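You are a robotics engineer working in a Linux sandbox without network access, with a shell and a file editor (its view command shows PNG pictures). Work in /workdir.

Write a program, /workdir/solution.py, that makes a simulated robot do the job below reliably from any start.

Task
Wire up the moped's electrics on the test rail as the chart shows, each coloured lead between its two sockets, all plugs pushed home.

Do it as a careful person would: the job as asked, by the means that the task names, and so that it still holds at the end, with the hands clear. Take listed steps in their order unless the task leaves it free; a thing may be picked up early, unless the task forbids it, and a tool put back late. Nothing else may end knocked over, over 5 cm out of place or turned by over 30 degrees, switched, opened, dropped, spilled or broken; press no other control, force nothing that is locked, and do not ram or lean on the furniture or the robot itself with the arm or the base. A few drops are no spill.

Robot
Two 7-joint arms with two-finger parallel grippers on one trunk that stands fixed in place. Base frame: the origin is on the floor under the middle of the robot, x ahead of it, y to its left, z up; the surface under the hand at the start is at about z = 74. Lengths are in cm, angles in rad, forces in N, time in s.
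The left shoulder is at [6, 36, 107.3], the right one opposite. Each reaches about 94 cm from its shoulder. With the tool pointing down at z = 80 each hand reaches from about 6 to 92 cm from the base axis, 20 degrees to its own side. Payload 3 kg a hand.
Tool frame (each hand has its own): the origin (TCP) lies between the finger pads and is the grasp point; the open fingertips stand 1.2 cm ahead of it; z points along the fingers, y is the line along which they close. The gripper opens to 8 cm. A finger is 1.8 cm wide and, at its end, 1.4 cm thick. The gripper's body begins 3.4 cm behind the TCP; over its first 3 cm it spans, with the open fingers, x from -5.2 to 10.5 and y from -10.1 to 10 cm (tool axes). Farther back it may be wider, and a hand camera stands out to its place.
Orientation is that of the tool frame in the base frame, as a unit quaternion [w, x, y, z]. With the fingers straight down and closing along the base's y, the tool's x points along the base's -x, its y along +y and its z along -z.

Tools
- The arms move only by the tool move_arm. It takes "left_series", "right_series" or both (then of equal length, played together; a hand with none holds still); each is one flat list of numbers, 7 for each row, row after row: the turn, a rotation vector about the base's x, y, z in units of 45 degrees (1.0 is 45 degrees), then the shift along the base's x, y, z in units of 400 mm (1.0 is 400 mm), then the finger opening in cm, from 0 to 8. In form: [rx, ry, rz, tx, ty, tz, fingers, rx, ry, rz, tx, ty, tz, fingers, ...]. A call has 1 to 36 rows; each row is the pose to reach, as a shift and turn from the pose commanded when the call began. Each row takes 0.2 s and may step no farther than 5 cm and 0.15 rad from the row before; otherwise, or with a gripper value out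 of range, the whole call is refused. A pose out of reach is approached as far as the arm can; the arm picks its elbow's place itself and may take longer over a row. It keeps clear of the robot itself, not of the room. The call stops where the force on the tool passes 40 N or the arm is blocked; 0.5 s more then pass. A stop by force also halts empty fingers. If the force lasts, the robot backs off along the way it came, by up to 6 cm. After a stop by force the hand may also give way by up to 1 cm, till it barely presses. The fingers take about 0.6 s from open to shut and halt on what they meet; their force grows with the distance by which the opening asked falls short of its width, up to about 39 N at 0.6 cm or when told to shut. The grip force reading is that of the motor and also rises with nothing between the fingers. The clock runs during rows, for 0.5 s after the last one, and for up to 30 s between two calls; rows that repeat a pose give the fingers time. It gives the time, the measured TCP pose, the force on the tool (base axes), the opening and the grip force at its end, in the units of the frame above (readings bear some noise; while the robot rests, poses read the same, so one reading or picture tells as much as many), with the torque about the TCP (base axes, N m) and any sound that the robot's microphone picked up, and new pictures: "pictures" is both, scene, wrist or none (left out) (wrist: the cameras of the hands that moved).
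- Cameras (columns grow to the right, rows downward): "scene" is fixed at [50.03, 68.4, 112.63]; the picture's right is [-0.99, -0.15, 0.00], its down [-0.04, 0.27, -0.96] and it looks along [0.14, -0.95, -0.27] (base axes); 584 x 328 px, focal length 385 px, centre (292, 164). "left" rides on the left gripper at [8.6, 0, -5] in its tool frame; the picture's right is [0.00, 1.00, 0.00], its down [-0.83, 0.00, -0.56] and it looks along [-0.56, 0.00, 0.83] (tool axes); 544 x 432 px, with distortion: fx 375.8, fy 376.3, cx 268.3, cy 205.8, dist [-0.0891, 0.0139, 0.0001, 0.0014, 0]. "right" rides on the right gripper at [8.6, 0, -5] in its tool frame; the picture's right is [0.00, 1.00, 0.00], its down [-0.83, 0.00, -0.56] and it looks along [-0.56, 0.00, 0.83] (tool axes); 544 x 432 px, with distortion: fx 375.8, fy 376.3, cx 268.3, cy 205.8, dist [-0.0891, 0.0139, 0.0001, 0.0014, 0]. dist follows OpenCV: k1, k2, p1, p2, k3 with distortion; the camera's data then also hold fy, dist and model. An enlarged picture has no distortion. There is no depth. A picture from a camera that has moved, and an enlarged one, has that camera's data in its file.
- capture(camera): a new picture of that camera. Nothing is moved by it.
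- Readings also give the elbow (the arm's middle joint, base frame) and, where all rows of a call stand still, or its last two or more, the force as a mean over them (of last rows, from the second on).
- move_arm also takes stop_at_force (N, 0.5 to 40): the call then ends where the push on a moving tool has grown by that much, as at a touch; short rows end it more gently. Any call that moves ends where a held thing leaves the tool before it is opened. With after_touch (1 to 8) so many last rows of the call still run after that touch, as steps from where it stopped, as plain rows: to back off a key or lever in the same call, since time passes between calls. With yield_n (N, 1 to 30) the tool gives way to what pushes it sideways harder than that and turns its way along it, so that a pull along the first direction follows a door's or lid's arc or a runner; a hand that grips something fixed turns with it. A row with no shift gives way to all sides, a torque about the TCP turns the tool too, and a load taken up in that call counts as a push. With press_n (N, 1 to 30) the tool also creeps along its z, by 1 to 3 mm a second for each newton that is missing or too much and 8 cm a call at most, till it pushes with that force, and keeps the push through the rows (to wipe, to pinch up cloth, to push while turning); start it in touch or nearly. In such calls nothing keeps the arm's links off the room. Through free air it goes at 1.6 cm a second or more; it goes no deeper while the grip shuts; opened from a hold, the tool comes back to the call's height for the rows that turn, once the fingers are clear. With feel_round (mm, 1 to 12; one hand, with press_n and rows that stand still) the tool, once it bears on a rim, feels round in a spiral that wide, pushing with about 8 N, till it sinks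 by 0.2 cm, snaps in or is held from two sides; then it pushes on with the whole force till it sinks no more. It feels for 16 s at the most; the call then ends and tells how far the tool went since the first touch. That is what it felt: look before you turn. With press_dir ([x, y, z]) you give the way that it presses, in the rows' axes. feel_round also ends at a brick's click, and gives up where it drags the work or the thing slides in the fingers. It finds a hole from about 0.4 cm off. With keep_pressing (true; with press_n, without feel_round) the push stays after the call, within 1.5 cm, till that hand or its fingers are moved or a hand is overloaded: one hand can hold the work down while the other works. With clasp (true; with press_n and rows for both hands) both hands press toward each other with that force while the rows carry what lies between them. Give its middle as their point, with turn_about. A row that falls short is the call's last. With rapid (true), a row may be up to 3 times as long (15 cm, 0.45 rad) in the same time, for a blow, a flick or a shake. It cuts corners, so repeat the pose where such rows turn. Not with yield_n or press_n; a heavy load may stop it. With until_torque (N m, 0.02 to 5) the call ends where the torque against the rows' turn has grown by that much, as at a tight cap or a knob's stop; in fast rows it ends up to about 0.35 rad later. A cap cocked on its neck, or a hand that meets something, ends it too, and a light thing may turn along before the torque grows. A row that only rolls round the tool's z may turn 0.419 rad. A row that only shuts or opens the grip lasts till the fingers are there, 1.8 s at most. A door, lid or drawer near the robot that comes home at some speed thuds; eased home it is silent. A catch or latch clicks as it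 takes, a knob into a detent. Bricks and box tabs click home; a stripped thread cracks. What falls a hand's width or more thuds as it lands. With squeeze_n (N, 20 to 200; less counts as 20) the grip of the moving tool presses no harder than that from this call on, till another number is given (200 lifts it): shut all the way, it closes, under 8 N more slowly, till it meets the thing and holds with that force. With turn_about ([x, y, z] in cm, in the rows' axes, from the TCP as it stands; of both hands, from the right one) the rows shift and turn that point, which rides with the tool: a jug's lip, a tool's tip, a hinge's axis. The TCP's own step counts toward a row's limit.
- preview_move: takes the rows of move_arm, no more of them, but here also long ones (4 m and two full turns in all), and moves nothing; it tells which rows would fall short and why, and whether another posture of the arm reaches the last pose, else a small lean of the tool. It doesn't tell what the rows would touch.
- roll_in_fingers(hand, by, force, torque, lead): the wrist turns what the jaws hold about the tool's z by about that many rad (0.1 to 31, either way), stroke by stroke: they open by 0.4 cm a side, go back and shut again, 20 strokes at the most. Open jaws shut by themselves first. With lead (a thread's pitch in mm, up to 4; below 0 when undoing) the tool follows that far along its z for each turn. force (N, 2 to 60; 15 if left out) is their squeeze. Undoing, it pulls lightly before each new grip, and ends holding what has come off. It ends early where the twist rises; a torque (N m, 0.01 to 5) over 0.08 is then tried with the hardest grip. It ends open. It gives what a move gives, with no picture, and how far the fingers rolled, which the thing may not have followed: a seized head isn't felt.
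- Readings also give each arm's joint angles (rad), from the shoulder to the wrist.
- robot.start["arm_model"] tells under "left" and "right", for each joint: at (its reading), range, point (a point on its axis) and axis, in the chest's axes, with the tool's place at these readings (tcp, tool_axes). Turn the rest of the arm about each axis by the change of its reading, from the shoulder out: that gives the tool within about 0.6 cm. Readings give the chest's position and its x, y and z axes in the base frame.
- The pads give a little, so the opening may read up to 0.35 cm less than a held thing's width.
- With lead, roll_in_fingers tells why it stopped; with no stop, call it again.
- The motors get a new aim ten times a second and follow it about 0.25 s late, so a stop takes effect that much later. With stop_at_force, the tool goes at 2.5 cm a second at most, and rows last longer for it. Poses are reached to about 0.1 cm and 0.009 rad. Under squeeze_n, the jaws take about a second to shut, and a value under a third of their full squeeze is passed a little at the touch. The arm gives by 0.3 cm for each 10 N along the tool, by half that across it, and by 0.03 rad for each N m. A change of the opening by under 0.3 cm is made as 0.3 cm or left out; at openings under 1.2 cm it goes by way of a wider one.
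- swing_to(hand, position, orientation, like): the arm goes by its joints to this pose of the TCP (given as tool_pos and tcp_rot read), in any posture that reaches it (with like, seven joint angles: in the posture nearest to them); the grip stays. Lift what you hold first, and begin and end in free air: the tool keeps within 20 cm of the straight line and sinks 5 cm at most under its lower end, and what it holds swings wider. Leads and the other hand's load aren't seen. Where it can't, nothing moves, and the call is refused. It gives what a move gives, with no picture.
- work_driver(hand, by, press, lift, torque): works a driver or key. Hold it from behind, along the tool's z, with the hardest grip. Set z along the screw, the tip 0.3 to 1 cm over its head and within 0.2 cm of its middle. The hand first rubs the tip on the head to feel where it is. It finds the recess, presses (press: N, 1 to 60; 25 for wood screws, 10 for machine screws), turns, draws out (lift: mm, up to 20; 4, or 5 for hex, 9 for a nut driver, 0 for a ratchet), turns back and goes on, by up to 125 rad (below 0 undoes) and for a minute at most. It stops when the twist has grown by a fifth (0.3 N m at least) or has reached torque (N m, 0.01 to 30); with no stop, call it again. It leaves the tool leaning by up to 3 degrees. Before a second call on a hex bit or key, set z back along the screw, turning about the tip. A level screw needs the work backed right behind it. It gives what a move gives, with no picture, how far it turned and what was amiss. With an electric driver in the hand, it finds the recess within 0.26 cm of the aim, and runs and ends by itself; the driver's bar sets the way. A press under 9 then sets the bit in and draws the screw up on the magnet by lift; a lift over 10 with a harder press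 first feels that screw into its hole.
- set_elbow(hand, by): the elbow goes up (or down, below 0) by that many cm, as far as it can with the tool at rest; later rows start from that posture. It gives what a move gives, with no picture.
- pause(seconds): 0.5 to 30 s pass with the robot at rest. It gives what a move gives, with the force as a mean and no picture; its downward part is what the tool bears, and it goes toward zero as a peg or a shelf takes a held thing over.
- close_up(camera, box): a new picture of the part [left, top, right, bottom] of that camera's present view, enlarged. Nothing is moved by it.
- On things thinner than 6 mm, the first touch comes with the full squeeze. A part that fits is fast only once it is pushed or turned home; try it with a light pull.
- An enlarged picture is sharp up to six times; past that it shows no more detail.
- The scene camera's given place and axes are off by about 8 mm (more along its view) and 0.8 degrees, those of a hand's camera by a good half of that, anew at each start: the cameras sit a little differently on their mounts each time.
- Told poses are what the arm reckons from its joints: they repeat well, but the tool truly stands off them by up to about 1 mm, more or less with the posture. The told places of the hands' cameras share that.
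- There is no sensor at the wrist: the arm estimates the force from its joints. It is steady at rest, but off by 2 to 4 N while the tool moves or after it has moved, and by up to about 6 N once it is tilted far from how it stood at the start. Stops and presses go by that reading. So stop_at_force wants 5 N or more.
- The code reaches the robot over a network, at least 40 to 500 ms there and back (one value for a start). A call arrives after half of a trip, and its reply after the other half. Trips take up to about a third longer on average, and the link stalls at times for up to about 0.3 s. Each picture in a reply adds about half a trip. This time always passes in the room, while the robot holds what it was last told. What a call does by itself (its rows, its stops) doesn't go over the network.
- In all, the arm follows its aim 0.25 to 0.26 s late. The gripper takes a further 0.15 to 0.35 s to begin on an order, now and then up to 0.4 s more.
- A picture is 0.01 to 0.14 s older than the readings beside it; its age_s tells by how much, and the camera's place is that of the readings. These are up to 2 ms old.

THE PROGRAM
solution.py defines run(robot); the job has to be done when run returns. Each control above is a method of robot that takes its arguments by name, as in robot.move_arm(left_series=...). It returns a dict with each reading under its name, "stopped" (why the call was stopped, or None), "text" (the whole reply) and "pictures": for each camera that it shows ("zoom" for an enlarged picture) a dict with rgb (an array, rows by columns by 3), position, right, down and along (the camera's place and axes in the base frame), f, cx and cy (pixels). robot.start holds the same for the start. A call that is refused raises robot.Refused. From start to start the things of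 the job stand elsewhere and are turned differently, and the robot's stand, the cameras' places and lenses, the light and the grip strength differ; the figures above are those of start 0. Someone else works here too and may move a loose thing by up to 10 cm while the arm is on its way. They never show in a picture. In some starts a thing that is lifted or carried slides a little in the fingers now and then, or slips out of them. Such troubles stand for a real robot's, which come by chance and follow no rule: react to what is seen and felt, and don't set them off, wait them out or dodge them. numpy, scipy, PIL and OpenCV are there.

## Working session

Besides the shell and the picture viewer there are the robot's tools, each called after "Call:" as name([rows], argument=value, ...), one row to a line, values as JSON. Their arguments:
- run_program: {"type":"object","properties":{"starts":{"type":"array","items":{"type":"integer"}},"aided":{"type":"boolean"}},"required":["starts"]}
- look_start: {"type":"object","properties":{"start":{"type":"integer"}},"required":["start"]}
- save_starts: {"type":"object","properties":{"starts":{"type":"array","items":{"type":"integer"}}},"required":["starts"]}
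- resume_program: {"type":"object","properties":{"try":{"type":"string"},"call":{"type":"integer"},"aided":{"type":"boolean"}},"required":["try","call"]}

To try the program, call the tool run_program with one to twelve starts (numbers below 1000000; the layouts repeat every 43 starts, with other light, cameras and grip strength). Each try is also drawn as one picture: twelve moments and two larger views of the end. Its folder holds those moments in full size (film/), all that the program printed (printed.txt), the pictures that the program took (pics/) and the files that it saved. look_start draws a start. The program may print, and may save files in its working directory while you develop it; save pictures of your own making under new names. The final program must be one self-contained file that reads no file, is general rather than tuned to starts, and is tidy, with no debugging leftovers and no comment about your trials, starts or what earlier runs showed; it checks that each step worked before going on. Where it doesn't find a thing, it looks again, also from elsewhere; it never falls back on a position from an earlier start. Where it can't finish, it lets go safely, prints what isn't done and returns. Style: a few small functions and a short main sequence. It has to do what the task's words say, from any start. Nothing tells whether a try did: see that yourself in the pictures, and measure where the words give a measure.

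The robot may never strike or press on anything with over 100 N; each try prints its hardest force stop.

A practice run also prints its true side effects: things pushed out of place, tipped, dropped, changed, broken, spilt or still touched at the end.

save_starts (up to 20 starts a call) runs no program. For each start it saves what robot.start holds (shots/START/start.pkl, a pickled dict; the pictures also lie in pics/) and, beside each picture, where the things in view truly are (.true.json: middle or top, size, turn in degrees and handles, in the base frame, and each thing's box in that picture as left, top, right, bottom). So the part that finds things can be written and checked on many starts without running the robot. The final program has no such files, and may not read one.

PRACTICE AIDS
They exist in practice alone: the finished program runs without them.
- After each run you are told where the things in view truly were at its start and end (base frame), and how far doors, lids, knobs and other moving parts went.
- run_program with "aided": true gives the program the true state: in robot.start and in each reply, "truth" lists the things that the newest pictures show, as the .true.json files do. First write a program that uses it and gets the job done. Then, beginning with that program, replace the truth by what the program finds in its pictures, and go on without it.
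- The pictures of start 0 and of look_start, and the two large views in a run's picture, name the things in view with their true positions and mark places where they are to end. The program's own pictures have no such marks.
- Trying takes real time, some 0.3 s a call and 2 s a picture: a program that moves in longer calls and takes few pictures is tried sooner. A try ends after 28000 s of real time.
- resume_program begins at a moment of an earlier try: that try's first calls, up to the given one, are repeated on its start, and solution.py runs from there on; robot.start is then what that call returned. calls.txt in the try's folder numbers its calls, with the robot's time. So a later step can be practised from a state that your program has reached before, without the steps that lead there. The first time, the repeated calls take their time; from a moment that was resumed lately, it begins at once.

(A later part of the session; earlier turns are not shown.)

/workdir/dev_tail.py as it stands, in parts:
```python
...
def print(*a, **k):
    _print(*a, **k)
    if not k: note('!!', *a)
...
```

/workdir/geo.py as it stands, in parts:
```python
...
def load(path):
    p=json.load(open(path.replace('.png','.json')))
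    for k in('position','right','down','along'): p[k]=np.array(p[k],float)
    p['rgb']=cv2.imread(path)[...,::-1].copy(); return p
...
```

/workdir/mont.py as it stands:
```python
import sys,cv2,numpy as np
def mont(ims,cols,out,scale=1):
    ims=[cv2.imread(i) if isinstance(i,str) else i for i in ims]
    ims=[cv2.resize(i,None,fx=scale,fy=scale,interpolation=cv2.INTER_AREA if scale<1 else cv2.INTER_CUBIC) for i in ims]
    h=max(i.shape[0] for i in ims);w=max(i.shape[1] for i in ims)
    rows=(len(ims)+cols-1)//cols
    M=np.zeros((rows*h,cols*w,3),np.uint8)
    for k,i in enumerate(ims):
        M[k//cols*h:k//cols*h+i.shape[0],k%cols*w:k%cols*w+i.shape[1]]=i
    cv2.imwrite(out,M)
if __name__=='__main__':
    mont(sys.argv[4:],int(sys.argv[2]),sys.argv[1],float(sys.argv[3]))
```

View /workdir/runs/025_start1008/film.png

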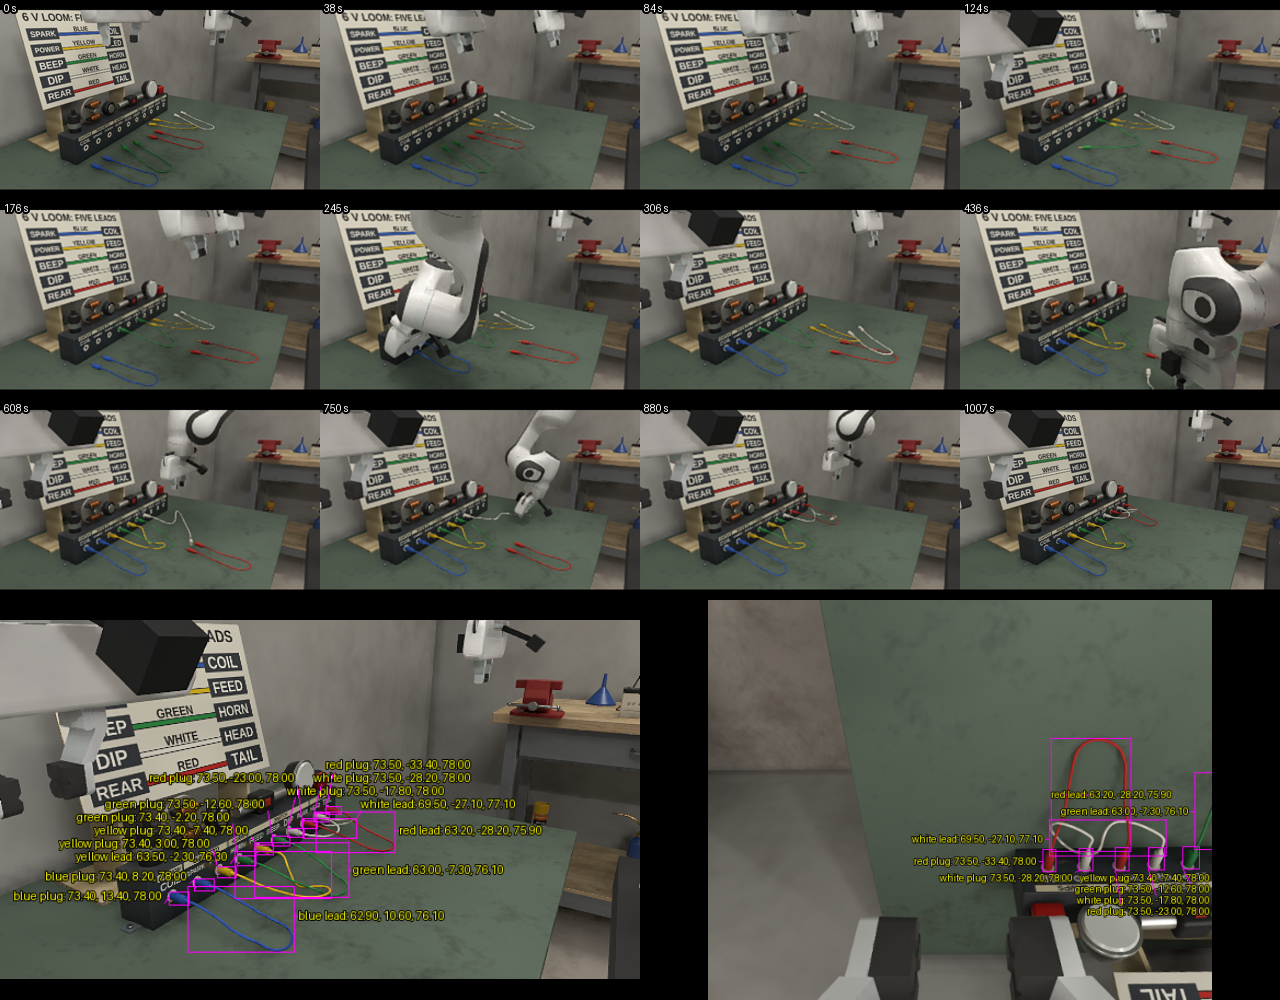

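```bash
cd /workdir && ls runs/025_start1008 runs/025_start1008/film; ls runs/025_start1008/pics | tail -24; tail -5 runs/025_start1008/calls.txt | cut -c1-300
```

```text
runs/025_start1008:
calls.txt
film
film.png
pics
printed.txt
solution.py

runs/025_start1008/film:
00_0s.png
01_38s.png
02_84s.png
03_124s.png
04_176s.png
05_245s.png
06_306s.png
07_436s.png
08_608s.png
09_750s.png
10_880s.png
11_1007s.png
655_zoom.json
655_zoom.png
660_zoom.json
660_zoom.png
673_zoom.json
673_zoom.png
675_zoom.json
675_zoom.png
677_zoom.json
677_zoom.png
679_zoom.json
679_zoom.png
681_zoom.json
681_zoom.png
685_zoom.json
685_zoom.png
687_zoom.json
687_zoom.png
689_zoom.json
689_zoom.png
691_zoom.json
691_zoom.png
693_zoom.json
693_zoom.png
634 1002.0 s close_up
635 1003.1 s move_arm
636 1003.2 s close_up
637 1004.3 s move_arm
638 1006.8 s move_arm
```

```bash
cd /workdir && cat > endsheet.py <<'E'
import sys,glob,cv2,numpy as np
rows=[]
for r in sys.argv[1:]:
    d=glob.glob(f'runs/{r}')[0]
    fs=sorted(glob.glob(d+'/pics/*_zoom.png'),key=lambda f:int(f.split('/')[-1].split('_')[0]))[-10:]
    ims=[]
    for f in fs:
        im=cv2.imread(f); h,w=im.shape[:2]
        im=im[int(h*.12):int(h*.80),int(w*.36):int(w*.64)]
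        im=cv2.resize(im,(128,int(128*im.shape[0]/im.shape[1])),interpolation=cv2.INTER_AREA)
        ims.append(im)
    row=np.hstack(ims)
    row=np.clip(row.astype(float)*(80/max(row.mean(),1)),0,255).astype(np.uint8)
    cv2.putText(row,d.split('start')[-1],(2,12),0,0.45,(0,255,255),1)
    rows.append(row)
cv2.imwrite('tmp/endsheet.png',np.vstack(rows))
E
python3 endsheet.py 025_start1008 025_start1004 025_start1009 025_start1011
```

```text
(no output)
```

View /workdir/tmp/endsheet.png

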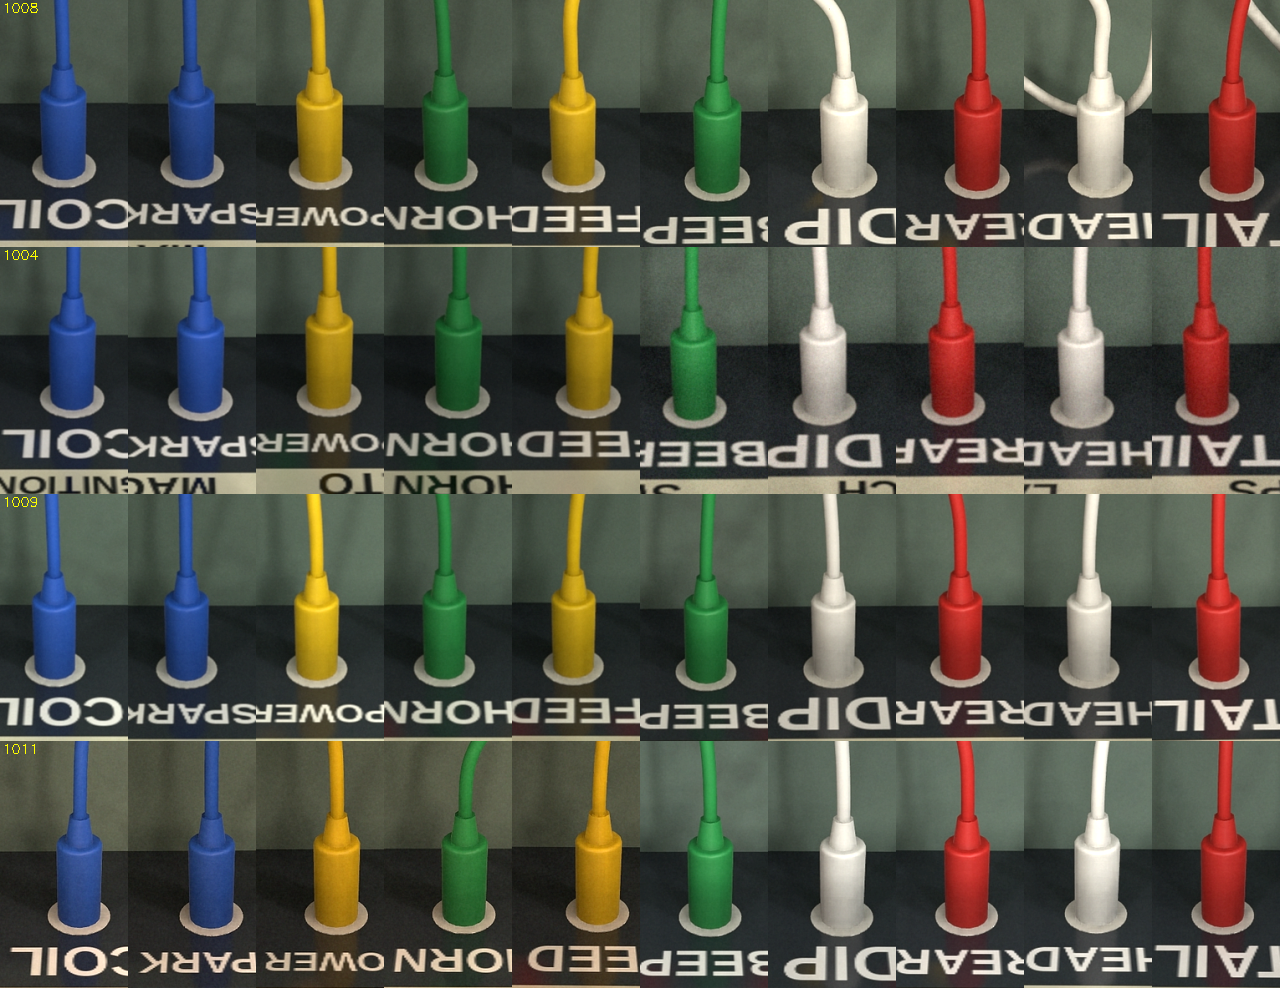

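Call:
run_program(starts=[1012,1013,1014,1015,1016,1017,1018,1019,1020,1021,1022])

```text
start 1012: the program ran to its end; ended at 1017 s after 521 calls; force stops 0; side effects: none; picture: runs/026_start1012/film.png
truly, at the start (base frame, cm): blue lead middle [58.9, 7.1, 74.3]; blue plug middle [68.6, 12.5, 74.6], turned -74.0 degrees; blue plug middle [69.9, 7.9, 74.6], turned -74.0 degrees; yellow lead middle [64.7, -23.2, 74.4]; yellow plug middle [75.7, -19.1, 74.7], turned -78.0 degrees; yellow plug middle [74.9, -23.5, 74.7], turned -79.0 degrees; green lead middle [59.9, -0.2, 74.3]; green plug middle [70.2, 3.9, 74.6], turned -81.0 degrees; green plug middle [70.9, -0.8, 74.6], turned -81.0 degrees; white lead middle [64.6, -30.0, 74.4]; white plug middle [75.6, -30.3, 74.6], turned -103.0 degrees; white plug middle [74.6, -35.0, 74.6], turned -105.0 degrees; red lead middle [65.2, -15.4, 74.3]; red plug middle [74.5, -9.4, 74.6], turned -70.0 degrees; red plug middle [76.1, -13.9, 74.6], turned -70.0 degrees
truly, at the end (base frame, cm): blue lead middle [68.0, 11.7, 76.1]; blue plug middle [78.4, 13.4, 78.0], turned -90.0 degrees; blue plug middle [78.4, 8.2, 78.0], turned -90.0 degrees; yellow lead middle [68.1, -2.1, 76.1]; yellow plug middle [78.4, 3.0, 78.0], turned -90.0 degrees; yellow plug middle [78.4, -7.4, 78.0], turned -90.0 degrees; green lead middle [68.0, -7.5, 76.0]; green plug middle [78.4, -2.2, 78.0], turned -90.0 degrees; green plug middle [78.5, -12.6, 78.0], turned -90.0 degrees; white lead middle [68.1, -22.6, 76.0]; white plug middle [78.5, -17.8, 78.0], turned -90.0 degrees; white plug middle [78.5, -28.2, 78.0], turned -90.0 degrees; red lead middle [68.2, -29.2, 76.1]; red plug middle [78.5, -23.0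, 78.0], turned -90.0 degrees; red plug middle [78.4, -33.4, 78.0], turned -90.0 degrees; new bush middle [59.5, 38.0, 75.2], turned -90.0 degrees
All ten plugs are home.

start 1013: the program ran to its end; ended at 792 s after 462 calls; force stops 1, the hardest at 40 N; side effects: none; picture: runs/026_start1013/film.png
truly, at the start (base frame, cm): blue lead middle [56.3, 9.0, 74.3]; blue plug middle [66.5, 13.2, 74.6], turned -80.0 degrees; blue plug middle [67.3, 8.4, 74.6], turned -80.0 degrees; yellow lead middle [57.2, -21.3, 74.3]; yellow plug middle [67.5, -17.2, 74.6], turned -81.0 degrees; yellow plug middle [68.2, -21.9, 74.6], turned -81.0 degrees; green lead middle [60.2, 0.5, 74.3]; green plug middle [71.0, 3.2, 74.6], turned -89.0 degrees; green plug middle [71.1, -1.6, 74.6], turned -89.0 degrees; white lead middle [61.6, -36.6, 74.3]; white plug middle [71.7, -32.0, 74.6], turned -78.0 degrees; white plug middle [72.6, -36.7, 74.6], turned -78.0 degrees; red lead middle [62.7, -14.4, 74.3]; red plug middle [72.9, -10.9, 74.6], turned -79.0 degrees; red plug middle [73.8, -15.7, 74.6], turned -79.0 degrees; new bush middle [59.5, 38.0, 75.2], turned -90.0 degrees
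truly, at the end (base frame, cm): blue lead middle [68.0, 11.8, 76.1]; blue plug middle [78.4, 13.4, 78.0], turned -90.0 degrees; blue plug middle [78.4, 8.2, 78.0], turned -90.0 degrees; yellow lead middle [68.1, -2.8, 76.0]; yellow plug middle [78.4, 3.0, 78.0], turned -90.0 degrees; yellow plug middle [78.4, -7.4, 78.0], turned -90.0 degrees; green lead middle [68.0, -7.5, 76.1]; green plug middle [78.4, -2.2, 78.0], turned -90.0 degrees; green plug middle [78.5, -12.6, 78.0], turned -90.0 degrees; white lead middle [68.0, -22.9, 76.0]; white plug middle [78.5, -17.8, 78.0], turned -90.0 degrees; white plug middle [78.4, -28.2, 78.0], turned -90.0 degrees; red lead middle [68.1, -28.4, 76.1]; red plug middle [78.5, -23.0, 78.0], turned -90.0 degrees; red plug middle [78.5, -33.4, 78.0], turned -90.0 degrees; new bush middle [59.5, 44.0, 75.2], turned -90.0 degrees
All ten plugs are home.

start 1014: the program ran to its end; ended at 755 s after 493 calls; force stops 0; side effects: none; picture: runs/026_start1014/film.png
truly, at the start (base frame, cm): blue lead middle [59.2, 13.9, 74.3]; blue plug middle [70.2, 13.3, 74.6], turned -105.0 degrees; blue plug middle [69.0, 8.7, 74.6], turned -105.0 degrees; yellow lead middle [52.1, -13.4, 74.4]; yellow plug middle [63.0, -10.7, 74.6], turned -89.0 degrees; yellow plug middle [62.8, -15.6, 74.7], turned -87.0 degrees; green lead middle [50.8, -0.7, 74.3]; green plug middle [61.8, 0.5, 74.6], turned -97.0 degrees; green plug middle [61.2, -4.2, 74.6], turned -96.0 degrees; white lead middle [46.2, -23.1, 74.3]; white plug middle [57.0, -20.6, 74.6], turned -89.0 degrees; white plug middle [57.0, -25.4, 74.6], turned -89.0 degrees; red lead middle [61.3, -15.4, 74.3]; red plug middle [71.9, -12.4, 74.6],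 turned -87.0 degrees; red plug middle [72.2, -17.2, 74.6], turned -87.0 degrees; new bush middle [54.5, 38.0, 75.2], turned -90.0 degrees
truly, at the end (base frame, cm): blue lead middle [62.9, 10.5, 76.1]; blue plug middle [73.4, 13.4, 78.0], turned -90.0 degrees; blue plug middle [73.4, 8.2, 78.0], turned -90.0 degrees; yellow lead middle [63.1, -1.5, 76.0]; yellow plug middle [73.4, 3.0, 78.0], turned -90.0 degrees; yellow plug middle [73.4, -7.4, 78.0], turned -90.0 degrees; green lead middle [63.1, -7.7, 76.1]; green plug middle [73.4, -2.2, 78.0], turned -90.0 degrees; green plug middle [73.5, -12.6, 78.0], turned -90.0 degrees; white lead middle [63.1, -22.6, 76.0]; white plug middle [73.5, -17.8, 78.0], turned -90.0 degrees; white plug middle [73.5, -28.2, 78.0], turned -90.0 degrees; red lead middle [63.1, -28.8, 76.1]; red plug middle [73.4, -23.0, 78.0], turned -90.0 degrees; red plug middle [73.5, -33.4, 78.0], turned -90.0 degrees; new bush middle [54.5, 38.0, 75.2], turned -90.0 degrees
Setback: the right hand did not get to its place (it fell short)
All ten plugs are home.

start 1015: the program ran to its end; ended at 2330 s after 1250 calls; force stops 0; side effects: none; picture: runs/026_start1015/film.png
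truly, at the start (base frame, cm): blue lead middle [61.2, 20.9, 74.3]; blue plug middle [70.7, 26.5, 74.6], turned -71.0 degrees; blue plug middle [72.2, 22.0, 74.6], turned -71.0 degrees; yellow lead middle [54.6, -5.7, 74.3]; yellow plug middle [65.3, -3.2, 74.6], turned -89.0 degrees; yellow plug middle [65.4, -8.0, 74.6], turned -89.0 degrees; green lead middle [52.3, 14.1, 74.3]; green plug middle [63.4, 15.5, 74.6], turned -93.0 degrees; green plug middle [62.8, 10.8, 74.6], turned -95.0 degrees; white lead middle [59.6, -19.7, 74.3]; white plug middle [69.7, -15.3, 74.6], turned -79.0 degrees; white plug middle [70.7, -20.0, 74.6], turned -79.0 degrees; red lead middle [59.3, 11.0, 74.4]; red plug middle [69.7, 14.6, 74.6], turned -83.0 degrees; red plug middle [70.3, 9.9, 74.6], turned -83.0 degrees; new bush middle [60.5, 53.0, 75.2], turned -90.0 degrees
truly, at the end (base frame, cm): blue lead middle [63.9, 25.5, 78.1]; blue plug middle [73.4, 28.4, 78.0], turned -90.0 degrees; blue plug middle [73.4, 23.2, 78.0], turned -90.0 degrees; yellow lead middle [63.0, 13.0, 76.2]; yellow plug middle [73.4, 18.0, 78.0], turned -90.0 degrees; yellow plug middle [73.4, 7.6, 78.0], turned -90.0 degrees; green lead middle [63.2, 8.6, 76.1]; green plug middle [73.4, 12.8, 78.0], turned -90.0 degrees; green plug middle [73.4, 2.4, 78.0], turned -90.0 degrees; white lead middle [63.0, -7.9, 76.0]; white plug middle [73.4, -2.8, 78.0], turned -90.0 degrees; white plug middle [73.5, -13.2, 78.0], turned -90.0 degrees; red lead middle [63.1, -13.7, 76.1]; red plug middle [73.4, -8.0, 78.0], turned -89.0 degrees; red plug middle [73.5, -18.4, 78.0], turned -90.0 degrees; new bush middle [54.5, 53.0, 75.2], turned -90.0 degrees
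: the left hand did not get to its place (stopped in row 2 (left hand): the force on the tool changed by as much as was asked; the commanded pose now lies on the row's line, as far along as the tool got)
Setback: the left hand did not get to its place (stopped in row 2 (left hand): the force on the tool changed by as much as was asked; the commanded pose now lies on the row's line, as far along as the tool got)
Setback: the fingers shut to 0.00 cm, which is not what they came for
Setback: the left hand did not get to its place (stopped in row 2 (left hand): the force on the tool changed by as much as was asked; the commanded pose now lies on the row's line, as far along as the tool got)
Setback: the lead was caught or slipped away as it was lifted
Setback: the blue plug sits badly in the fingers
Setback: the fingers came down on something
Setback: the fingers shut to 0.00 cm, which is not what they came for
Setback: the lead was caught or slipped away as it was lifted
Setback: the fingers shut to 0.00 cm, which is not what they came for
Setback: the fingers shut to 0.00 cm, which is not what they came for
Setback: the fingers shut to 0.00 cm, which is not what they came for
Setback: the fingers shut to 0.00 cm, which is not what they came for
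Setback: the fingers shut to 0.00 cm, which is not what they came for
Setback: the blue lead is not where it was
Setback: the fingers shut to 0.00 cm, which is not what they came for
Setback: the fingers shut to 0.00 cm, which is not what they came for
Setback: the fingers shut to 0.00 cm, which is not what they came for
Setback: the fingers shut to 0.00 cm, which is not what they came for
Setback: the fingers shut to 0.00 cm, which is not what they came for
Setback: the fingers shut to 0.00 cm, which is not what they came for
Setback: the fingers shut to 0.00 cm, which is not what they came for
Setback: the fingers came down on something
Setback: the blue lead is not where it was
Setback: the fingers shut to 0.00 cm, which is not what they came for
Setback: the blue lead is not where it was
Setback: the fingers shut to 0.00 cm, which is not what they came for
Setback: the fingers shut to 0.00 cm, which is not what they came for
Setback: the fingers shut to 0.00 cm, which is not what they came for
Setback: the blue lead is not where it was
Setback: the fingers shut to 0.00 cm, which is not what they came for
Setback: the fingers came down on something
Setback: no place to take the blue lead by
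All ten plugs are home.

start 1016: the program ran to its end; ended at 653 s after 412 calls; force stops 0; side effects: none; picture: runs/026_start1016/film.png
truly, at the start (base frame, cm): blue lead middle [58.5, 15.0, 74.3]; blue plug middle [68.5, 19.6, 74.6], turned -81.0 degrees; blue plug middle [69.6, 14.9, 74.6], turned -78.0 degrees; yellow lead middle [57.7, -13.4, 74.3]; yellow plug middle [68.7, -11.2, 74.6], turned -96.0 degrees; yellow plug middle [68.2, -16.0, 74.6], turned -96.0 degrees; green lead middle [56.6, 13.7, 74.5]; green plug middle [66.9, 10.1, 74.7], turned -121.0 degrees; green plug middle [64.7, 6.0, 74.6], turned -123.0 degrees; white lead middle [50.9, -17.4, 74.3]; white plug middle [61.7, -15.1, 74.6], turned -90.0 degrees; white plug middle [61.7, -19.8, 74.6], turned -90.0 degrees; red lead middle [57.7, -2.8, 74.3]; red plug middle [68.7, -1.7, 74.6], turned -97.0 degrees; red plug middle [68.2, -6.4, 74.6], turned -97.0 degrees; wiring chart middle [91.3, -1.9, 95.8], turned -98.0 degrees
truly, at the end (base frame, cm): blue lead middle [62.9, 15.5, 76.1]; blue plug middle [73.4, 18.4, 78.0], turned -90.0 degrees; blue plug middle [73.4, 13.2, 78.0], turned -90.0 degrees; yellow lead middle [63.1, 2.4, 76.1]; yellow plug middle [73.4, 8.0, 78.0], turned -90.0 degrees; yellow plug middle [73.4, -2.4, 78.0], turned -90.0 degrees; green lead middle [63.0, -2.4, 76.1]; green plug middle [73.4, 2.8, 78.0], turned -90.0 degrees; green plug middle [73.4, -7.6, 78.0], turned -90.0 degrees; white lead middle [63.0, -18.2, 76.0]; white plug middle [73.4, -12.8, 78.0], turned -90.0 degrees; white plug middle [73.4, -23.2, 78.0], turned -90.0 degrees; red lead middle [63.1, -23.6, 76.1]; red plug middle [73.4, -18.0, 78.0],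 turned -90.0 degrees; red plug middle [73.4, -28.4, 78.0], turned -90.0 degrees; new bush middle [54.5, 43.0, 75.2], turned -90.0 degrees
All ten plugs are home.

start 1017: the program ran to its end; ended at 780 s after 457 calls; force stops 0; side effects: none; picture: runs/026_start1017/film.png
truly, at the start (base frame, cm): blue lead middle [58.5, 30.5, 74.3]; blue plug middle [69.3, 28.0, 74.6], turned -116.0 degrees; blue plug middle [67.2, 23.6, 74.6], turned -116.0 degrees; yellow lead middle [60.0, -8.6, 74.3]; yellow plug middle [71.7, -6.5, 74.6], turned -87.0 degrees; yellow plug middle [69.8, -11.8, 74.6], turned -91.0 degrees; green lead middle [55.8, 13.4, 74.3]; green plug middle [66.8, 14.4, 74.6], turned -98.0 degrees; green plug middle [66.2, 9.6, 74.6], turned -98.0 degrees; white lead middle [60.7, -16.0, 74.3]; white plug middle [71.2, -15.4, 74.6], turned -98.0 degrees; white plug middle [71.4, -19.9, 74.6], turned -100.0 degrees; red lead middle [54.4, 3.3, 74.3]; red plug middle [65.4, 4.6, 74.6], turned -96.0 degrees; red plug middle [64.9, -0.2, 74.6], turned -96.0 degrees; wiring chart middle [93.2, 9.1, 95.8], turned -85.0 degrees
truly, at the end (base frame, cm): blue lead middle [62.9, 20.5, 76.1]; blue plug middle [73.4, 23.4, 78.0], turned -90.0 degrees; blue plug middle [73.4, 18.2, 78.0], turned -90.0 degrees; yellow lead middle [63.1, 8.5, 76.1]; yellow plug middle [73.4, 13.0, 78.0], turned -90.0 degrees; yellow plug middle [73.4, 2.6, 78.0], turned -90.0 degrees; green lead middle [63.0, 2.5, 76.0]; green plug middle [73.4, 7.8, 78.0], turned -90.0 degrees; green plug middle [73.4, -2.6, 78.0], turned -90.0 degrees; white lead middle [63.1, -12.5, 76.0]; white plug middle [73.4, -7.8, 78.0], turned -90.0 degrees; white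 plug middle [73.4, -18.2, 78.0], turned -90.0 degrees; red lead middle [63.1, -18.7, 76.0]; red plug middle [73.4, -13.0, 78.0], turned -90.0 degrees; red plug middle [73.4, -23.4, 78.0], turned -90.0 degrees; new bush middle [54.5, 48.0, 75.2], turned -90.0 degrees
All ten plugs are home.

start 1018: the program ran to its end; ended at 746 s after 501 calls; force stops 0; side effects: none; picture: runs/026_start1018/film.png
truly, at the start (base frame, cm): blue lead middle [55.1, 20.6, 74.3]; blue plug middle [65.9, 18.4, 74.6], turned -114.0 degrees; blue plug middle [64.0, 14.0, 74.6], turned -114.0 degrees; yellow lead middle [56.4, -11.9, 74.3]; yellow plug middle [67.3, -13.3, 74.6], turned -110.0 degrees; yellow plug middle [65.6, -17.8, 74.6], turned -110.0 degrees; green lead middle [61.3, 0.3, 74.3]; green plug middle [70.4, 6.6, 74.6], turned -68.0 degrees; green plug middle [72.2, 2.1, 74.6], turned -68.0 degrees; white lead middle [61.4, -35.3, 74.3]; white plug middle [70.3, -28.7, 74.6], turned -66.0 degrees; white plug middle [72.2, -33.1, 74.6], turned -66.0 degrees; red lead middle [54.4, -6.8, 74.4]; red plug middle [65.1, -4.0, 74.6], turned -85.0 degrees; red plug middle [65.3, -8.4, 74.6], turned -92.0 degrees; wiring chart middle [91.1, -14.0, 95.8], turned -88.0 degrees
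truly, at the end (base frame, cm): blue lead middle [62.9, 15.6, 76.1]; blue plug middle [73.4, 18.4, 78.0], turned -90.0 degrees; blue plug middle [73.4, 13.2, 78.0], turned -90.0 degrees; yellow lead middle [63.1, 3.5, 76.1]; yellow plug middle [73.4, 8.0, 78.0], turned -90.0 degrees; yellow plug middle [73.4, -2.4, 78.0], turned -91.0 degrees; green lead middle [63.1, -2.0, 76.0]; green plug middle [73.4, 2.8, 78.0], turned -90.0 degrees; green plug middle [73.5, -7.6, 78.0], turned -90.0 degrees; white lead middle [63.1, -17.7, 76.0]; white plug middle [73.5, -12.8, 78.0], turned -90.0 degrees; white plug middle [73.5, -23.2, 78.0], turned -90.0 degrees; red lead middle [63.1, -23.8, 76.1]; red plug middle [73.5, -18.0, 78.0], turned -90.0 degrees; red plug middle [73.5, -28.4, 78.0], turned -90.0 degrees; new bush middle [54.5, 43.0, 75.2], turned -90.0 degrees
All ten plugs are home.

start 1019: the program ran to its end; ended at 690 s after 461 calls; force stops 1, the hardest at 43 N; side effects: none; picture: runs/026_start1019/film.png
truly, at the start (base frame, cm): blue lead middle [60.7, 24.2, 74.3]; blue plug middle [71.0, 28.2, 74.6], turned -81.0 degrees; blue plug middle [71.8, 23.5, 74.6], turned -81.0 degrees; yellow lead middle [60.8, -5.0, 74.3]; yellow plug middle [71.6, -7.1, 74.6], turned -113.0 degrees; yellow plug middle [69.7, -11.5, 74.6], turned -113.0 degrees; green lead middle [51.7, 5.2, 74.3]; green plug middle [62.1, 9.1, 74.6], turned -82.0 degrees; green plug middle [62.7, 4.4, 74.6], turned -82.0 degrees; white lead middle [49.3, -13.5, 74.3]; white plug middle [60.1, -11.3, 74.6], turned -91.0 degrees; white plug middle [60.0, -16.1, 74.6], turned -91.0 degrees; red lead middle [61.4, 2.8, 74.4]; red plug middle [72.0,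 5.6, 74.6], turned -126.0 degrees; red plug middle [69.2, 1.7, 74.6], turned -126.0 degrees
truly, at the end (base frame, cm): blue lead middle [63.0, 21.5, 76.1]; blue plug middle [73.4, 23.4, 78.0], turned -90.0 degrees; blue plug middle [73.4, 18.2, 78.0], turned -90.0 degrees; yellow lead middle [63.1, 8.5, 76.1]; yellow plug middle [73.4, 13.0, 78.0], turned -90.0 degrees; yellow plug middle [73.4, 2.6, 78.0], turned -90.0 degrees; green lead middle [63.0, 2.5, 76.1]; green plug middle [73.4, 7.8, 78.0], turned -90.0 degrees; green plug middle [73.4, -2.6, 78.0], turned -90.0 degrees; white lead middle [63.0, -13.0, 76.0]; white plug middle [73.4, -7.8, 78.0], turned -90.0 degrees; white plug middle [73.4, -18.2, 78.0], turned -90.0 degrees; red lead middle [64.0, -20.8, 76.2]; red plug middle [73.4, -13.0, 78.0], turned -90.0 degrees; red plug middle [73.4, -23.4, 78.0], turned -90.0 degrees; new bush middle [54.5, 48.0, 75.2], turned -90.0 degrees
All ten plugs are home.

start 1020: the program ran to its end; ended at 683 s after 429 calls; force stops 2, the hardest at 51 N; side effects: none; picture: runs/026_start1020/film.png
truly, at the start (base frame, cm): blue lead middle [62.7, 19.5, 74.3]; blue plug middle [71.4, 26.4, 74.6], turned -64.0 degrees; blue plug middle [73.5, 22.0, 74.6], turned -64.0 degrees; yellow lead middle [63.8, -13.1, 74.3]; yellow plug middle [74.6, -10.7, 74.6], turned -90.0 degrees; yellow plug middle [74.5, -15.6, 74.6], turned -90.0 degrees; green lead middle [65.4, 8.6, 74.3]; green plug middle [74.2, 15.2, 74.6], turned -66.0 degrees; green plug middle [76.2, 10.9, 74.6], turned -66.0 degrees; white lead middle [57.5, -27.3, 74.3]; white plug middle [65.9, -20.2, 74.6], turned -62.0 degrees; white plug middle [68.2, -24.4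, 74.6], turned -62.0 degrees; red lead middle [61.2, -4.3, 74.3]; red plug middle [70.1, 2.2, 74.6], turned -66.0 degrees; red plug middle [72.0, -2.2, 74.6], turned -66.0 degrees; new bush middle [59.5, 48.0, 75.2], turned -90.0 degrees
truly, at the end (base frame, cm): blue lead middle [67.9, 20.5, 76.1]; blue plug middle [78.4, 23.4, 78.0], turned -90.0 degrees; blue plug middle [78.4, 18.2, 78.0], turned -90.0 degrees; yellow lead middle [68.0, 8.0, 76.0]; yellow plug middle [78.4, 13.0, 78.0], turned -90.0 degrees; yellow plug middle [78.4, 2.6, 78.0], turned -90.0 degrees; green lead middle [68.1, 2.2, 76.0]; green plug middle [78.4, 7.8, 78.0], turned -90.0 degrees; green plug middle [78.4, -2.6, 78.0], turned -90.0 degrees; white lead middle [68.0, -12.8, 76.0]; white plug middle [78.4, -7.8, 78.0], turned -90.0 degrees; white plug middle [78.4, -18.2, 78.0], turned -90.0 degrees; red lead middle [68.1, -18.9, 76.1]; red plug middle [78.4, -13.0, 78.0], turned -90.0 degrees; red plug middle [78.4, -23.4, 78.0], turned -90.0 degrees; new bush middle [59.5, 48.0, 75.2], turned -90.0 degrees
All ten plugs are home.

start 1021: the program ran to its end; ended at 574 s after 405 calls; force stops 0; side effects: none; picture: runs/026_start1021/film.png
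truly, at the start (base frame, cm): blue lead middle [54.2, 31.9, 74.3]; blue plug middle [65.3, 31.4, 74.6], turned -105.0 degrees; blue plug middle [64.0, 26.7, 74.6], turned -105.0 degrees; yellow lead middle [61.1, -1.5, 74.3]; yellow plug middle [71.9, -3.7, 74.6], turned -114.0 degrees; yellow plug middle [70.0, -8.1, 74.6], turned -114.0 degrees; green lead middle [52.8, 18.8, 74.3]; green plug middle [63.3, 15.3, 74.6], turned -121.0 degrees; green plug middle [60.8, 11.2, 74.6], turned -121.0 degrees; white lead middle [52.6, -21.0, 74.3]; white plug middle [62.4, -15.8, 74.6], turned -75.0 degrees; white plug middle [63.7, -20.5, 74.6], turned -75.0 degrees; red lead middle [59.7, 9.6, 74.5]; red plug middle [70.2, 12.6, 74.6], turned -86.0 degrees; red plug middle [70.5, 7.8, 74.6], turned -86.0 degrees; new bush middle [54.5, 53.0, 75.2], turned -90.0 degrees
truly, at the end (base frame, cm): blue lead middle [62.9, 25.5, 76.1]; blue plug middle [73.4, 28.4, 78.0], turned -90.0 degrees; blue plug middle [73.4, 23.2, 78.0], turned -90.0 degrees; yellow lead middle [63.1, 13.6, 76.1]; yellow plug middle [73.4, 18.0, 78.0], turned -90.0 degrees; yellow plug middle [73.4, 7.6, 78.0], turned -90.0 degrees; green lead middle [63.0, 7.5, 76.0]; green plug middle [73.4, 12.8, 78.0], turned -90.0 degrees; green plug middle [73.4, 2.4, 78.0], turned -90.0 degrees; white lead middle [63.0, -7.9, 76.1]; white plug middle [73.4, -2.8, 78.0], turned -90.0 degrees; white plug middle [73.4, -13.2, 78.0], turned -90.0 degrees; red lead middle [63.0, -13.0, 76.2]; red plug middle [73.4, -8.0, 78.0], turned -90.0 degrees; red plug middle [73.4, -18.4, 78.0], turned -90.0 degrees; new bush middle [54.5, 53.0, 75.2], turned -90.0 degrees
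All ten plugs are home.

start 1022: the program ran to its end; ended at 1126 s after 607 calls; force stops 0; side effects: none; picture: runs/026_start1022/film.png
truly, at the start (base frame, cm): blue lead middle [63.9, 14.0, 74.4]; blue plug middle [74.1, 18.3, 74.6], turned -79.0 degrees; blue plug middle [74.9, 13.6, 74.6], turned -80.0 degrees; yellow lead middle [66.4, -11.5, 74.3]; yellow plug middle [76.9, -15.0, 74.6], turned -121.0 degrees; yellow plug middle [74.4, -19.1, 74.6], turned -121.0 degrees; green lead middle [59.0, 10.0, 74.3]; green plug middle [69.9, 8.4, 74.7], turned -110.0 degrees; green plug middle [68.2, 3.9, 74.6], turned -111.0 degrees; white lead middle [65.3, -23.9, 74.3]; white plug middle [76.2, -25.6, 74.6], turned -112.0 degrees; white plug middle [74.4, -30.1, 74.6], turned -112.0 degrees; red lead middle [64.6, 1.2, 74.3]; red plug middle [75.9, 1.9, 74.6], turned -105.0 degrees; red plug middle [74.6, -2.7, 74.6], turned -105.0 degrees; new bush middle [59.5, 43.0, 75.2], turned -90.0 degrees
truly, at the end (base frame, cm): blue lead middle [69.5, 16.8, 76.1]; yellow lead middle [68.1, 2.5, 76.0]; yellow plug middle [78.4, 8.0, 78.0], turned -90.0 degrees; yellow plug middle [78.4, -2.4, 78.0], turned -90.0 degrees; green lead middle [68.2, -1.8, 75.8]; green plug middle [78.4, 2.8, 78.0], turned -90.0 degrees; green plug middle [78.4, -7.6, 78.0], turned -90.0 degrees; white lead middle [68.1, -17.3, 76.0]; white plug middle [78.4, -12.8, 78.0], turned -90.0 degrees; white plug middle [78.4, -23.2, 78.0], turned -90.0 degrees; red lead middle [68.1, -24.0, 76.0]; red plug middle [78.4, -18.0, 77.9], turned -90.0 degrees; red plug middle [78.4, -28.4, 78.0], turned -90.0 degrees; new bush middle [59.5, 49.0, 75.2], turned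 -90.0 degrees; new bush middle [59.5, 43.0, 75.2], turned -90.0 degrees; new bush middle [65.5, 49.0, 75.2], turned -90.0 degrees
Setback: the fingers came down on something
All ten plugs are home.
```

View /workdir/runs/026_start1015/film.png

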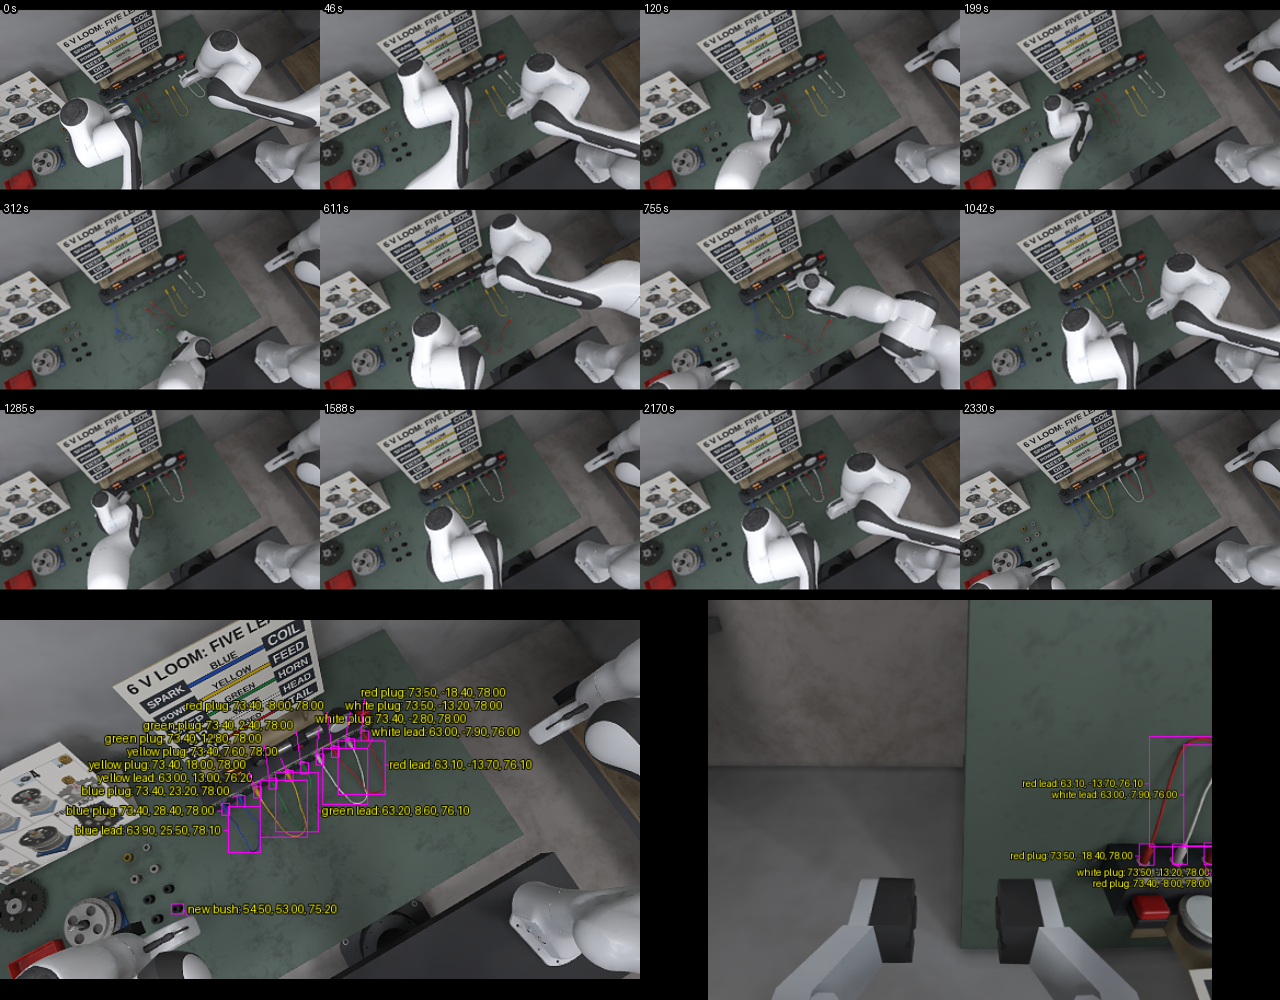

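```bash
cd /workdir && cut -c1-110 runs/026_start1015/printed.txt | head -20; wc -l runs/026_start1015/printed.txt; cat bv.py | head -40; cat lg.py | head -30; cat dev_tail.py | head -70; ls runs/026_start1015/pics | wc -l
```

```text
Setback: the fingers shut to 0.00 cm, which is not what they came for
Setback: the blue lead is not where it was
Setback: the blue lead is not where it was
Setback: the left hand did not get to its place (stopped in row 2 (left hand): the force on the tool changed b
Setback: the left hand did not get to its place (stopped in row 2 (left hand): the force on the tool changed b
Setback: the fingers shut to 0.00 cm, which is not what they came for
Setback: the left hand did not get to its place (stopped in row 2 (left hand): the force on the tool changed b
Setback: the lead was caught or slipped away as it was lifted
Setback: the blue plug sits badly in the fingers
Setback: the fingers came down on something
Setback: the fingers shut to 0.00 cm, which is not what they came for
Setback: the lead was caught or slipped away as it was lifted
Setback: the fingers shut to 0.00 cm, which is not what they came for
Setback: the fingers shut to 0.00 cm, which is not what they came for
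Setback: the fingers shut to 0.00 cm, which is not what they came for
Setback: the fingers shut to 0.00 cm, which is not what they came for
Setback: the fingers shut to 0.00 cm, which is not what they came for
Setback: the blue lead is not where it was
Setback: the fingers shut to 0.00 cm, which is not what they came for
Setback: the fingers shut to 0.00 cm, which is not what they came for
37 runs/026_start1015/printed.txt
"""bv.py cols scale run[:steps]... : plan pictures of the benches of a run"""
import sys,pickle,time
from prog import *
from mont import mont
COL=dict(blue=(255,120,40),green=(0,220,0),red=(0,0,255),yellow=(0,220,255),white=(255,255,255))
def photo(b):
    im=np.choose(b.source[...,None],[cv2.remap(v.rgb,v.pixels(b.points).astype(np.float32),None,cv2.INTER_LINEAR) for v in b.views])[...,::-1]
    return np.clip(im*(95/np.median(im[...,1])),0,255).astype(np.uint8)
def draw(b,text='',masks=False):
    im=np.ascontiguousarray(photo(b))
    if masks:
        im//=3
        for c in COL: im[b.masks[c]]=COL[c]
    im=np.ascontiguousarray(np.r_[im,np.zeros((10,im.shape[1],3),np.uint8)])
    for k in range(10):
        c=[c for c in WIRING if k in WIRING[c]][0]; cv2.circle(im,(int(b.cells(b.rail.sockets[k])[1]),im.shape[0]-5),4,COL[c],-1 if k in b.filled else 1)
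    im=np.ascontiguousarray(im[::-1,::-1]); cv2.putText(im,text,(3,im.shape[0]-6),0,0.7,(255,255,255),2); im[:,-2:]=0
    return im
def benches(run):
    return [(i,Bench([View(*p) for p in P],Rail(mid,yaw),f)) for i,P,m,mid,yaw,f in pickle.load(open(f'runs/{run}/bench.pkl','rb'))]
if __name__=='__main__':
    ims=[]
    for spec in sys.argv[3:]:
        run,*r=spec.split(':'); B=pickle.load(open(f'runs/{run}/bench.pkl','rb'))
        for n,(i,P,m,mid,yaw,f) in list(enumerate(B))[slice(*[int(x) for x in r[:2]]) if r else slice(None)]:
            ims.append(draw(Bench([View(*p) for p in P],Rail(mid,yaw),f),f'{run[9:]}/{n}',len(r)>2))
    mont(ims,int(sys.argv[1]),'tmp/a.png',float(sys.argv[2])); print(len(ims))
import sys,pickle,numpy as np
np.set_printoptions(precision=2,suppress=True,linewidth=200)
for spec in sys.argv[1:]:
    run,a,b=spec.split(':'); L=pickle.load(open(f'runs/{run}/log.pkl','rb'))
    for i in range(int(a),int(b)+1):
        n,k,r=L[i]
        if n!='move_arm': print(i,n, r['text'][:200].replace('\n',' ') if n=='preview_move' else ''); continue
        s='left' if 'left_series' in k else 'right'; ser=np.array(k[s+'_series'])
        print(i,s[0],len(ser)//7,'d',ser[-4:-1]*40,'o%.1f'%ser[-1],{x:y for x,y in k.items() if x in('stop_at_force','press_n')} or '','->',np.array(r[s+'_tool_pos']),'F',np.array(r[s+'_force']),'w',r[s+'_grip_width'],r[s+'_grip_force'],'STOP' if r['stopped'] else '','snap' if 'snap' in r['text'] else '', np.array(r[s+'_joint angles']).round(1) if len(sys.argv[0]) and __import__('os').environ.get('J') else '')


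# ---- development logging (not part of the final program)
import pickle, functools, time
np.set_printoptions(precision=2, suppress=True, linewidth=200)
_LOG = []
_CLOCK = [0]
def note(*a): print(f"[{len(_LOG)} {_CLOCK[0]:.0f}s]", *a, file=open('notes.txt', 'a'))
class Logged:
    def __init__(s, robot): s._r = robot; _LOG.append(('start', {}, robot.start))
    def __getattr__(s, n):
        a = getattr(s._r, n)
        if n in ('start', 'Refused'): return a
        def f(**k):
            r = a(**k); _LOG.append((n, k, r)); _CLOCK[0] = r.get('clock') or _CLOCK[0]
            if r.get('stopped') and 'stop_at_force' not in k: note('   STOP', r['stopped'][:110])
            if n == 'preview_move' and 'fall short' in r['text']: note('   preview', list(k)[0][:5], r['text'][:160].replace('\n', ' '))
            return r
        return f
def _s(v):
    if isinstance(v, Plug): return f"{v.colour}({v.centre[0]:.1f},{v.centre[1]:.1f},{np.degrees(v.yaw):.0f}d,p{np.degrees(v.pitch):.1f},m{v.match:.2f})"
    if isinstance(v, Arm): return v.side
    if isinstance(v, (tuple, list)): return '(' + ' '.join(_s(x) for x in v if not isinstance(x, (Bench, View, Rail, Counter, Rotation))) + ')'
    if isinstance(v, float): return f"{v:.2f}"
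    return str(v)
def _trace(name, extra=None, args=True):
    g = globals()[name]
    def f(*a, **k):
        try: r = g(*a, **k)
        except Trouble as e: raise
        note(name, _s(a) if args else '', '->', _s(r), extra(a, r) if extra else ''); return r
    globals()[name] = f
_BENCH = []
def _cam(v): return [k['camera'] for n, k, r in _LOG[-12:] if n == 'capture' and any(p is v.picture for p in r['pictures'].values())]
_lo = look_over
def look_over(arm, filled, attempt):
    b = _lo(arm, filled, attempt); _BENCH.append((len(_LOG), [(v.picture, [a.mount for a in arm if a.side in _cam(v)][0]) for v in b.views], 0, b.rail.middle, b.rail.yaw, set(filled))); note('--- step', attempt, sorted(filled)); return b
for _n in ('next_lead', 'next_plugs', 'plan_grip', 'plan_pinch'): _trace(_n, args=False)
_trace('close_on', lambda a, r: f"w {a[0].width} dz {a[0].position[2] - a[1][2]:.2f}", False)
_fr, _ff, _fh, _R = find_rear, find_front, find_hole, []
def find_rear(v, rail, e):
    r = _fr(v, rail, e); _R[:] = [r[0] - e, r[1]]; return r
def find_front(v, rail, rear):
    f = _ff(v, rail, rear); note(f"find_held_plug -> x(p{np.degrees(np.arcsin((f - rear)[2] / 2.6)):.1f},m{_R[1]:.2f})", _R[0] + (f - rear)[2] / 2 * UP); return f
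def find_hole(v, rail, s, d):
    h = _fh(v, rail, s, d)
    if np.array_equal(h, rail.sockets[s]): note('!! hole not found', s, d[0])
    return h
_trace('set_down')
_trace('find_gap', lambda a, r: a[3], False)
_trace('insert', lambda a, r: f"{a[0].position - home_pose(a[0].rail, a[2])[0]} F{a[0].force}")
_press = Arm.press
def _p(s):
    x, sn = s.position[0], s.snapped; r = _press(s); note('press', f"moved {s.position[0] - x:.2f} snap {sn},{r}"); return r
Arm.press = _p
_swing = Arm.swing
def _sw(s, p, t):
    _swing(s, p, t); note('swing', s.side, p, s.position, s.width)
Arm.swing = _sw
_print = print
def print(*a, **k):
    _print(*a, **k)
    if not k: note('!!', *a)
_run = run
def run(robot):
    try: _run(Logged(robot))
    finally:
        note('end cpu', round(time.process_time())); pickle.dump(_LOG, open('log.pkl', 'wb')); pickle.dump(_BENCH, open('bench.pkl', 'wb'))
658
```

```bash
cd /workdir && cat > lo.py <<'E'
"""lo.py run side from to cols scale: the near look-over pictures of one hand, from a try's pics"""
import sys,glob,json,cv2,numpy as np
from mont import mont
run,side,a,b,cols,scale=sys.argv[1:7]
box=[int(x) for x in sys.argv[7:11]] or [0,0,544,432]
ims=[];prev=None
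fs=sorted(glob.glob(f'runs/{run}/pics/*_{side}.json'),key=lambda f:int(f.split('/')[-1].split('_')[0]))
sel=[]
for f in fs:
    j=json.load(open(f))
    if j['position'][2]>112 and abs(j['along'][2])>0.9: sel.append((f,j))
sel=[(f,j) for f,j in sel if j['position'][0]>max(k['position'][0] for _,k in sel[-4:])-3]
print(len(sel))
for n,(f,j) in list(enumerate(sel))[int(a):int(b)]:
    im=cv2.imread(f[:-4]+'png')[box[1]:box[3],box[0]:box[2]]; im=np.clip(im*(100/np.median(im[...,1])),0,255).astype(np.uint8)
    cv2.putText(im,f"{n}:{f.split('/')[-1].split('_')[0]}",(3,16),0,0.6,(255,255,255),2); ims.append(im)
mont(ims,int(cols),'tmp/a.png',float(scale))
E
cat runs/026_start1015/pics/100_*.json 2>/dev/null | head -c 600; python3 lo.py 026_start1015 left 0 30 6 0.8 120 20 390 310
```

```text
54
```

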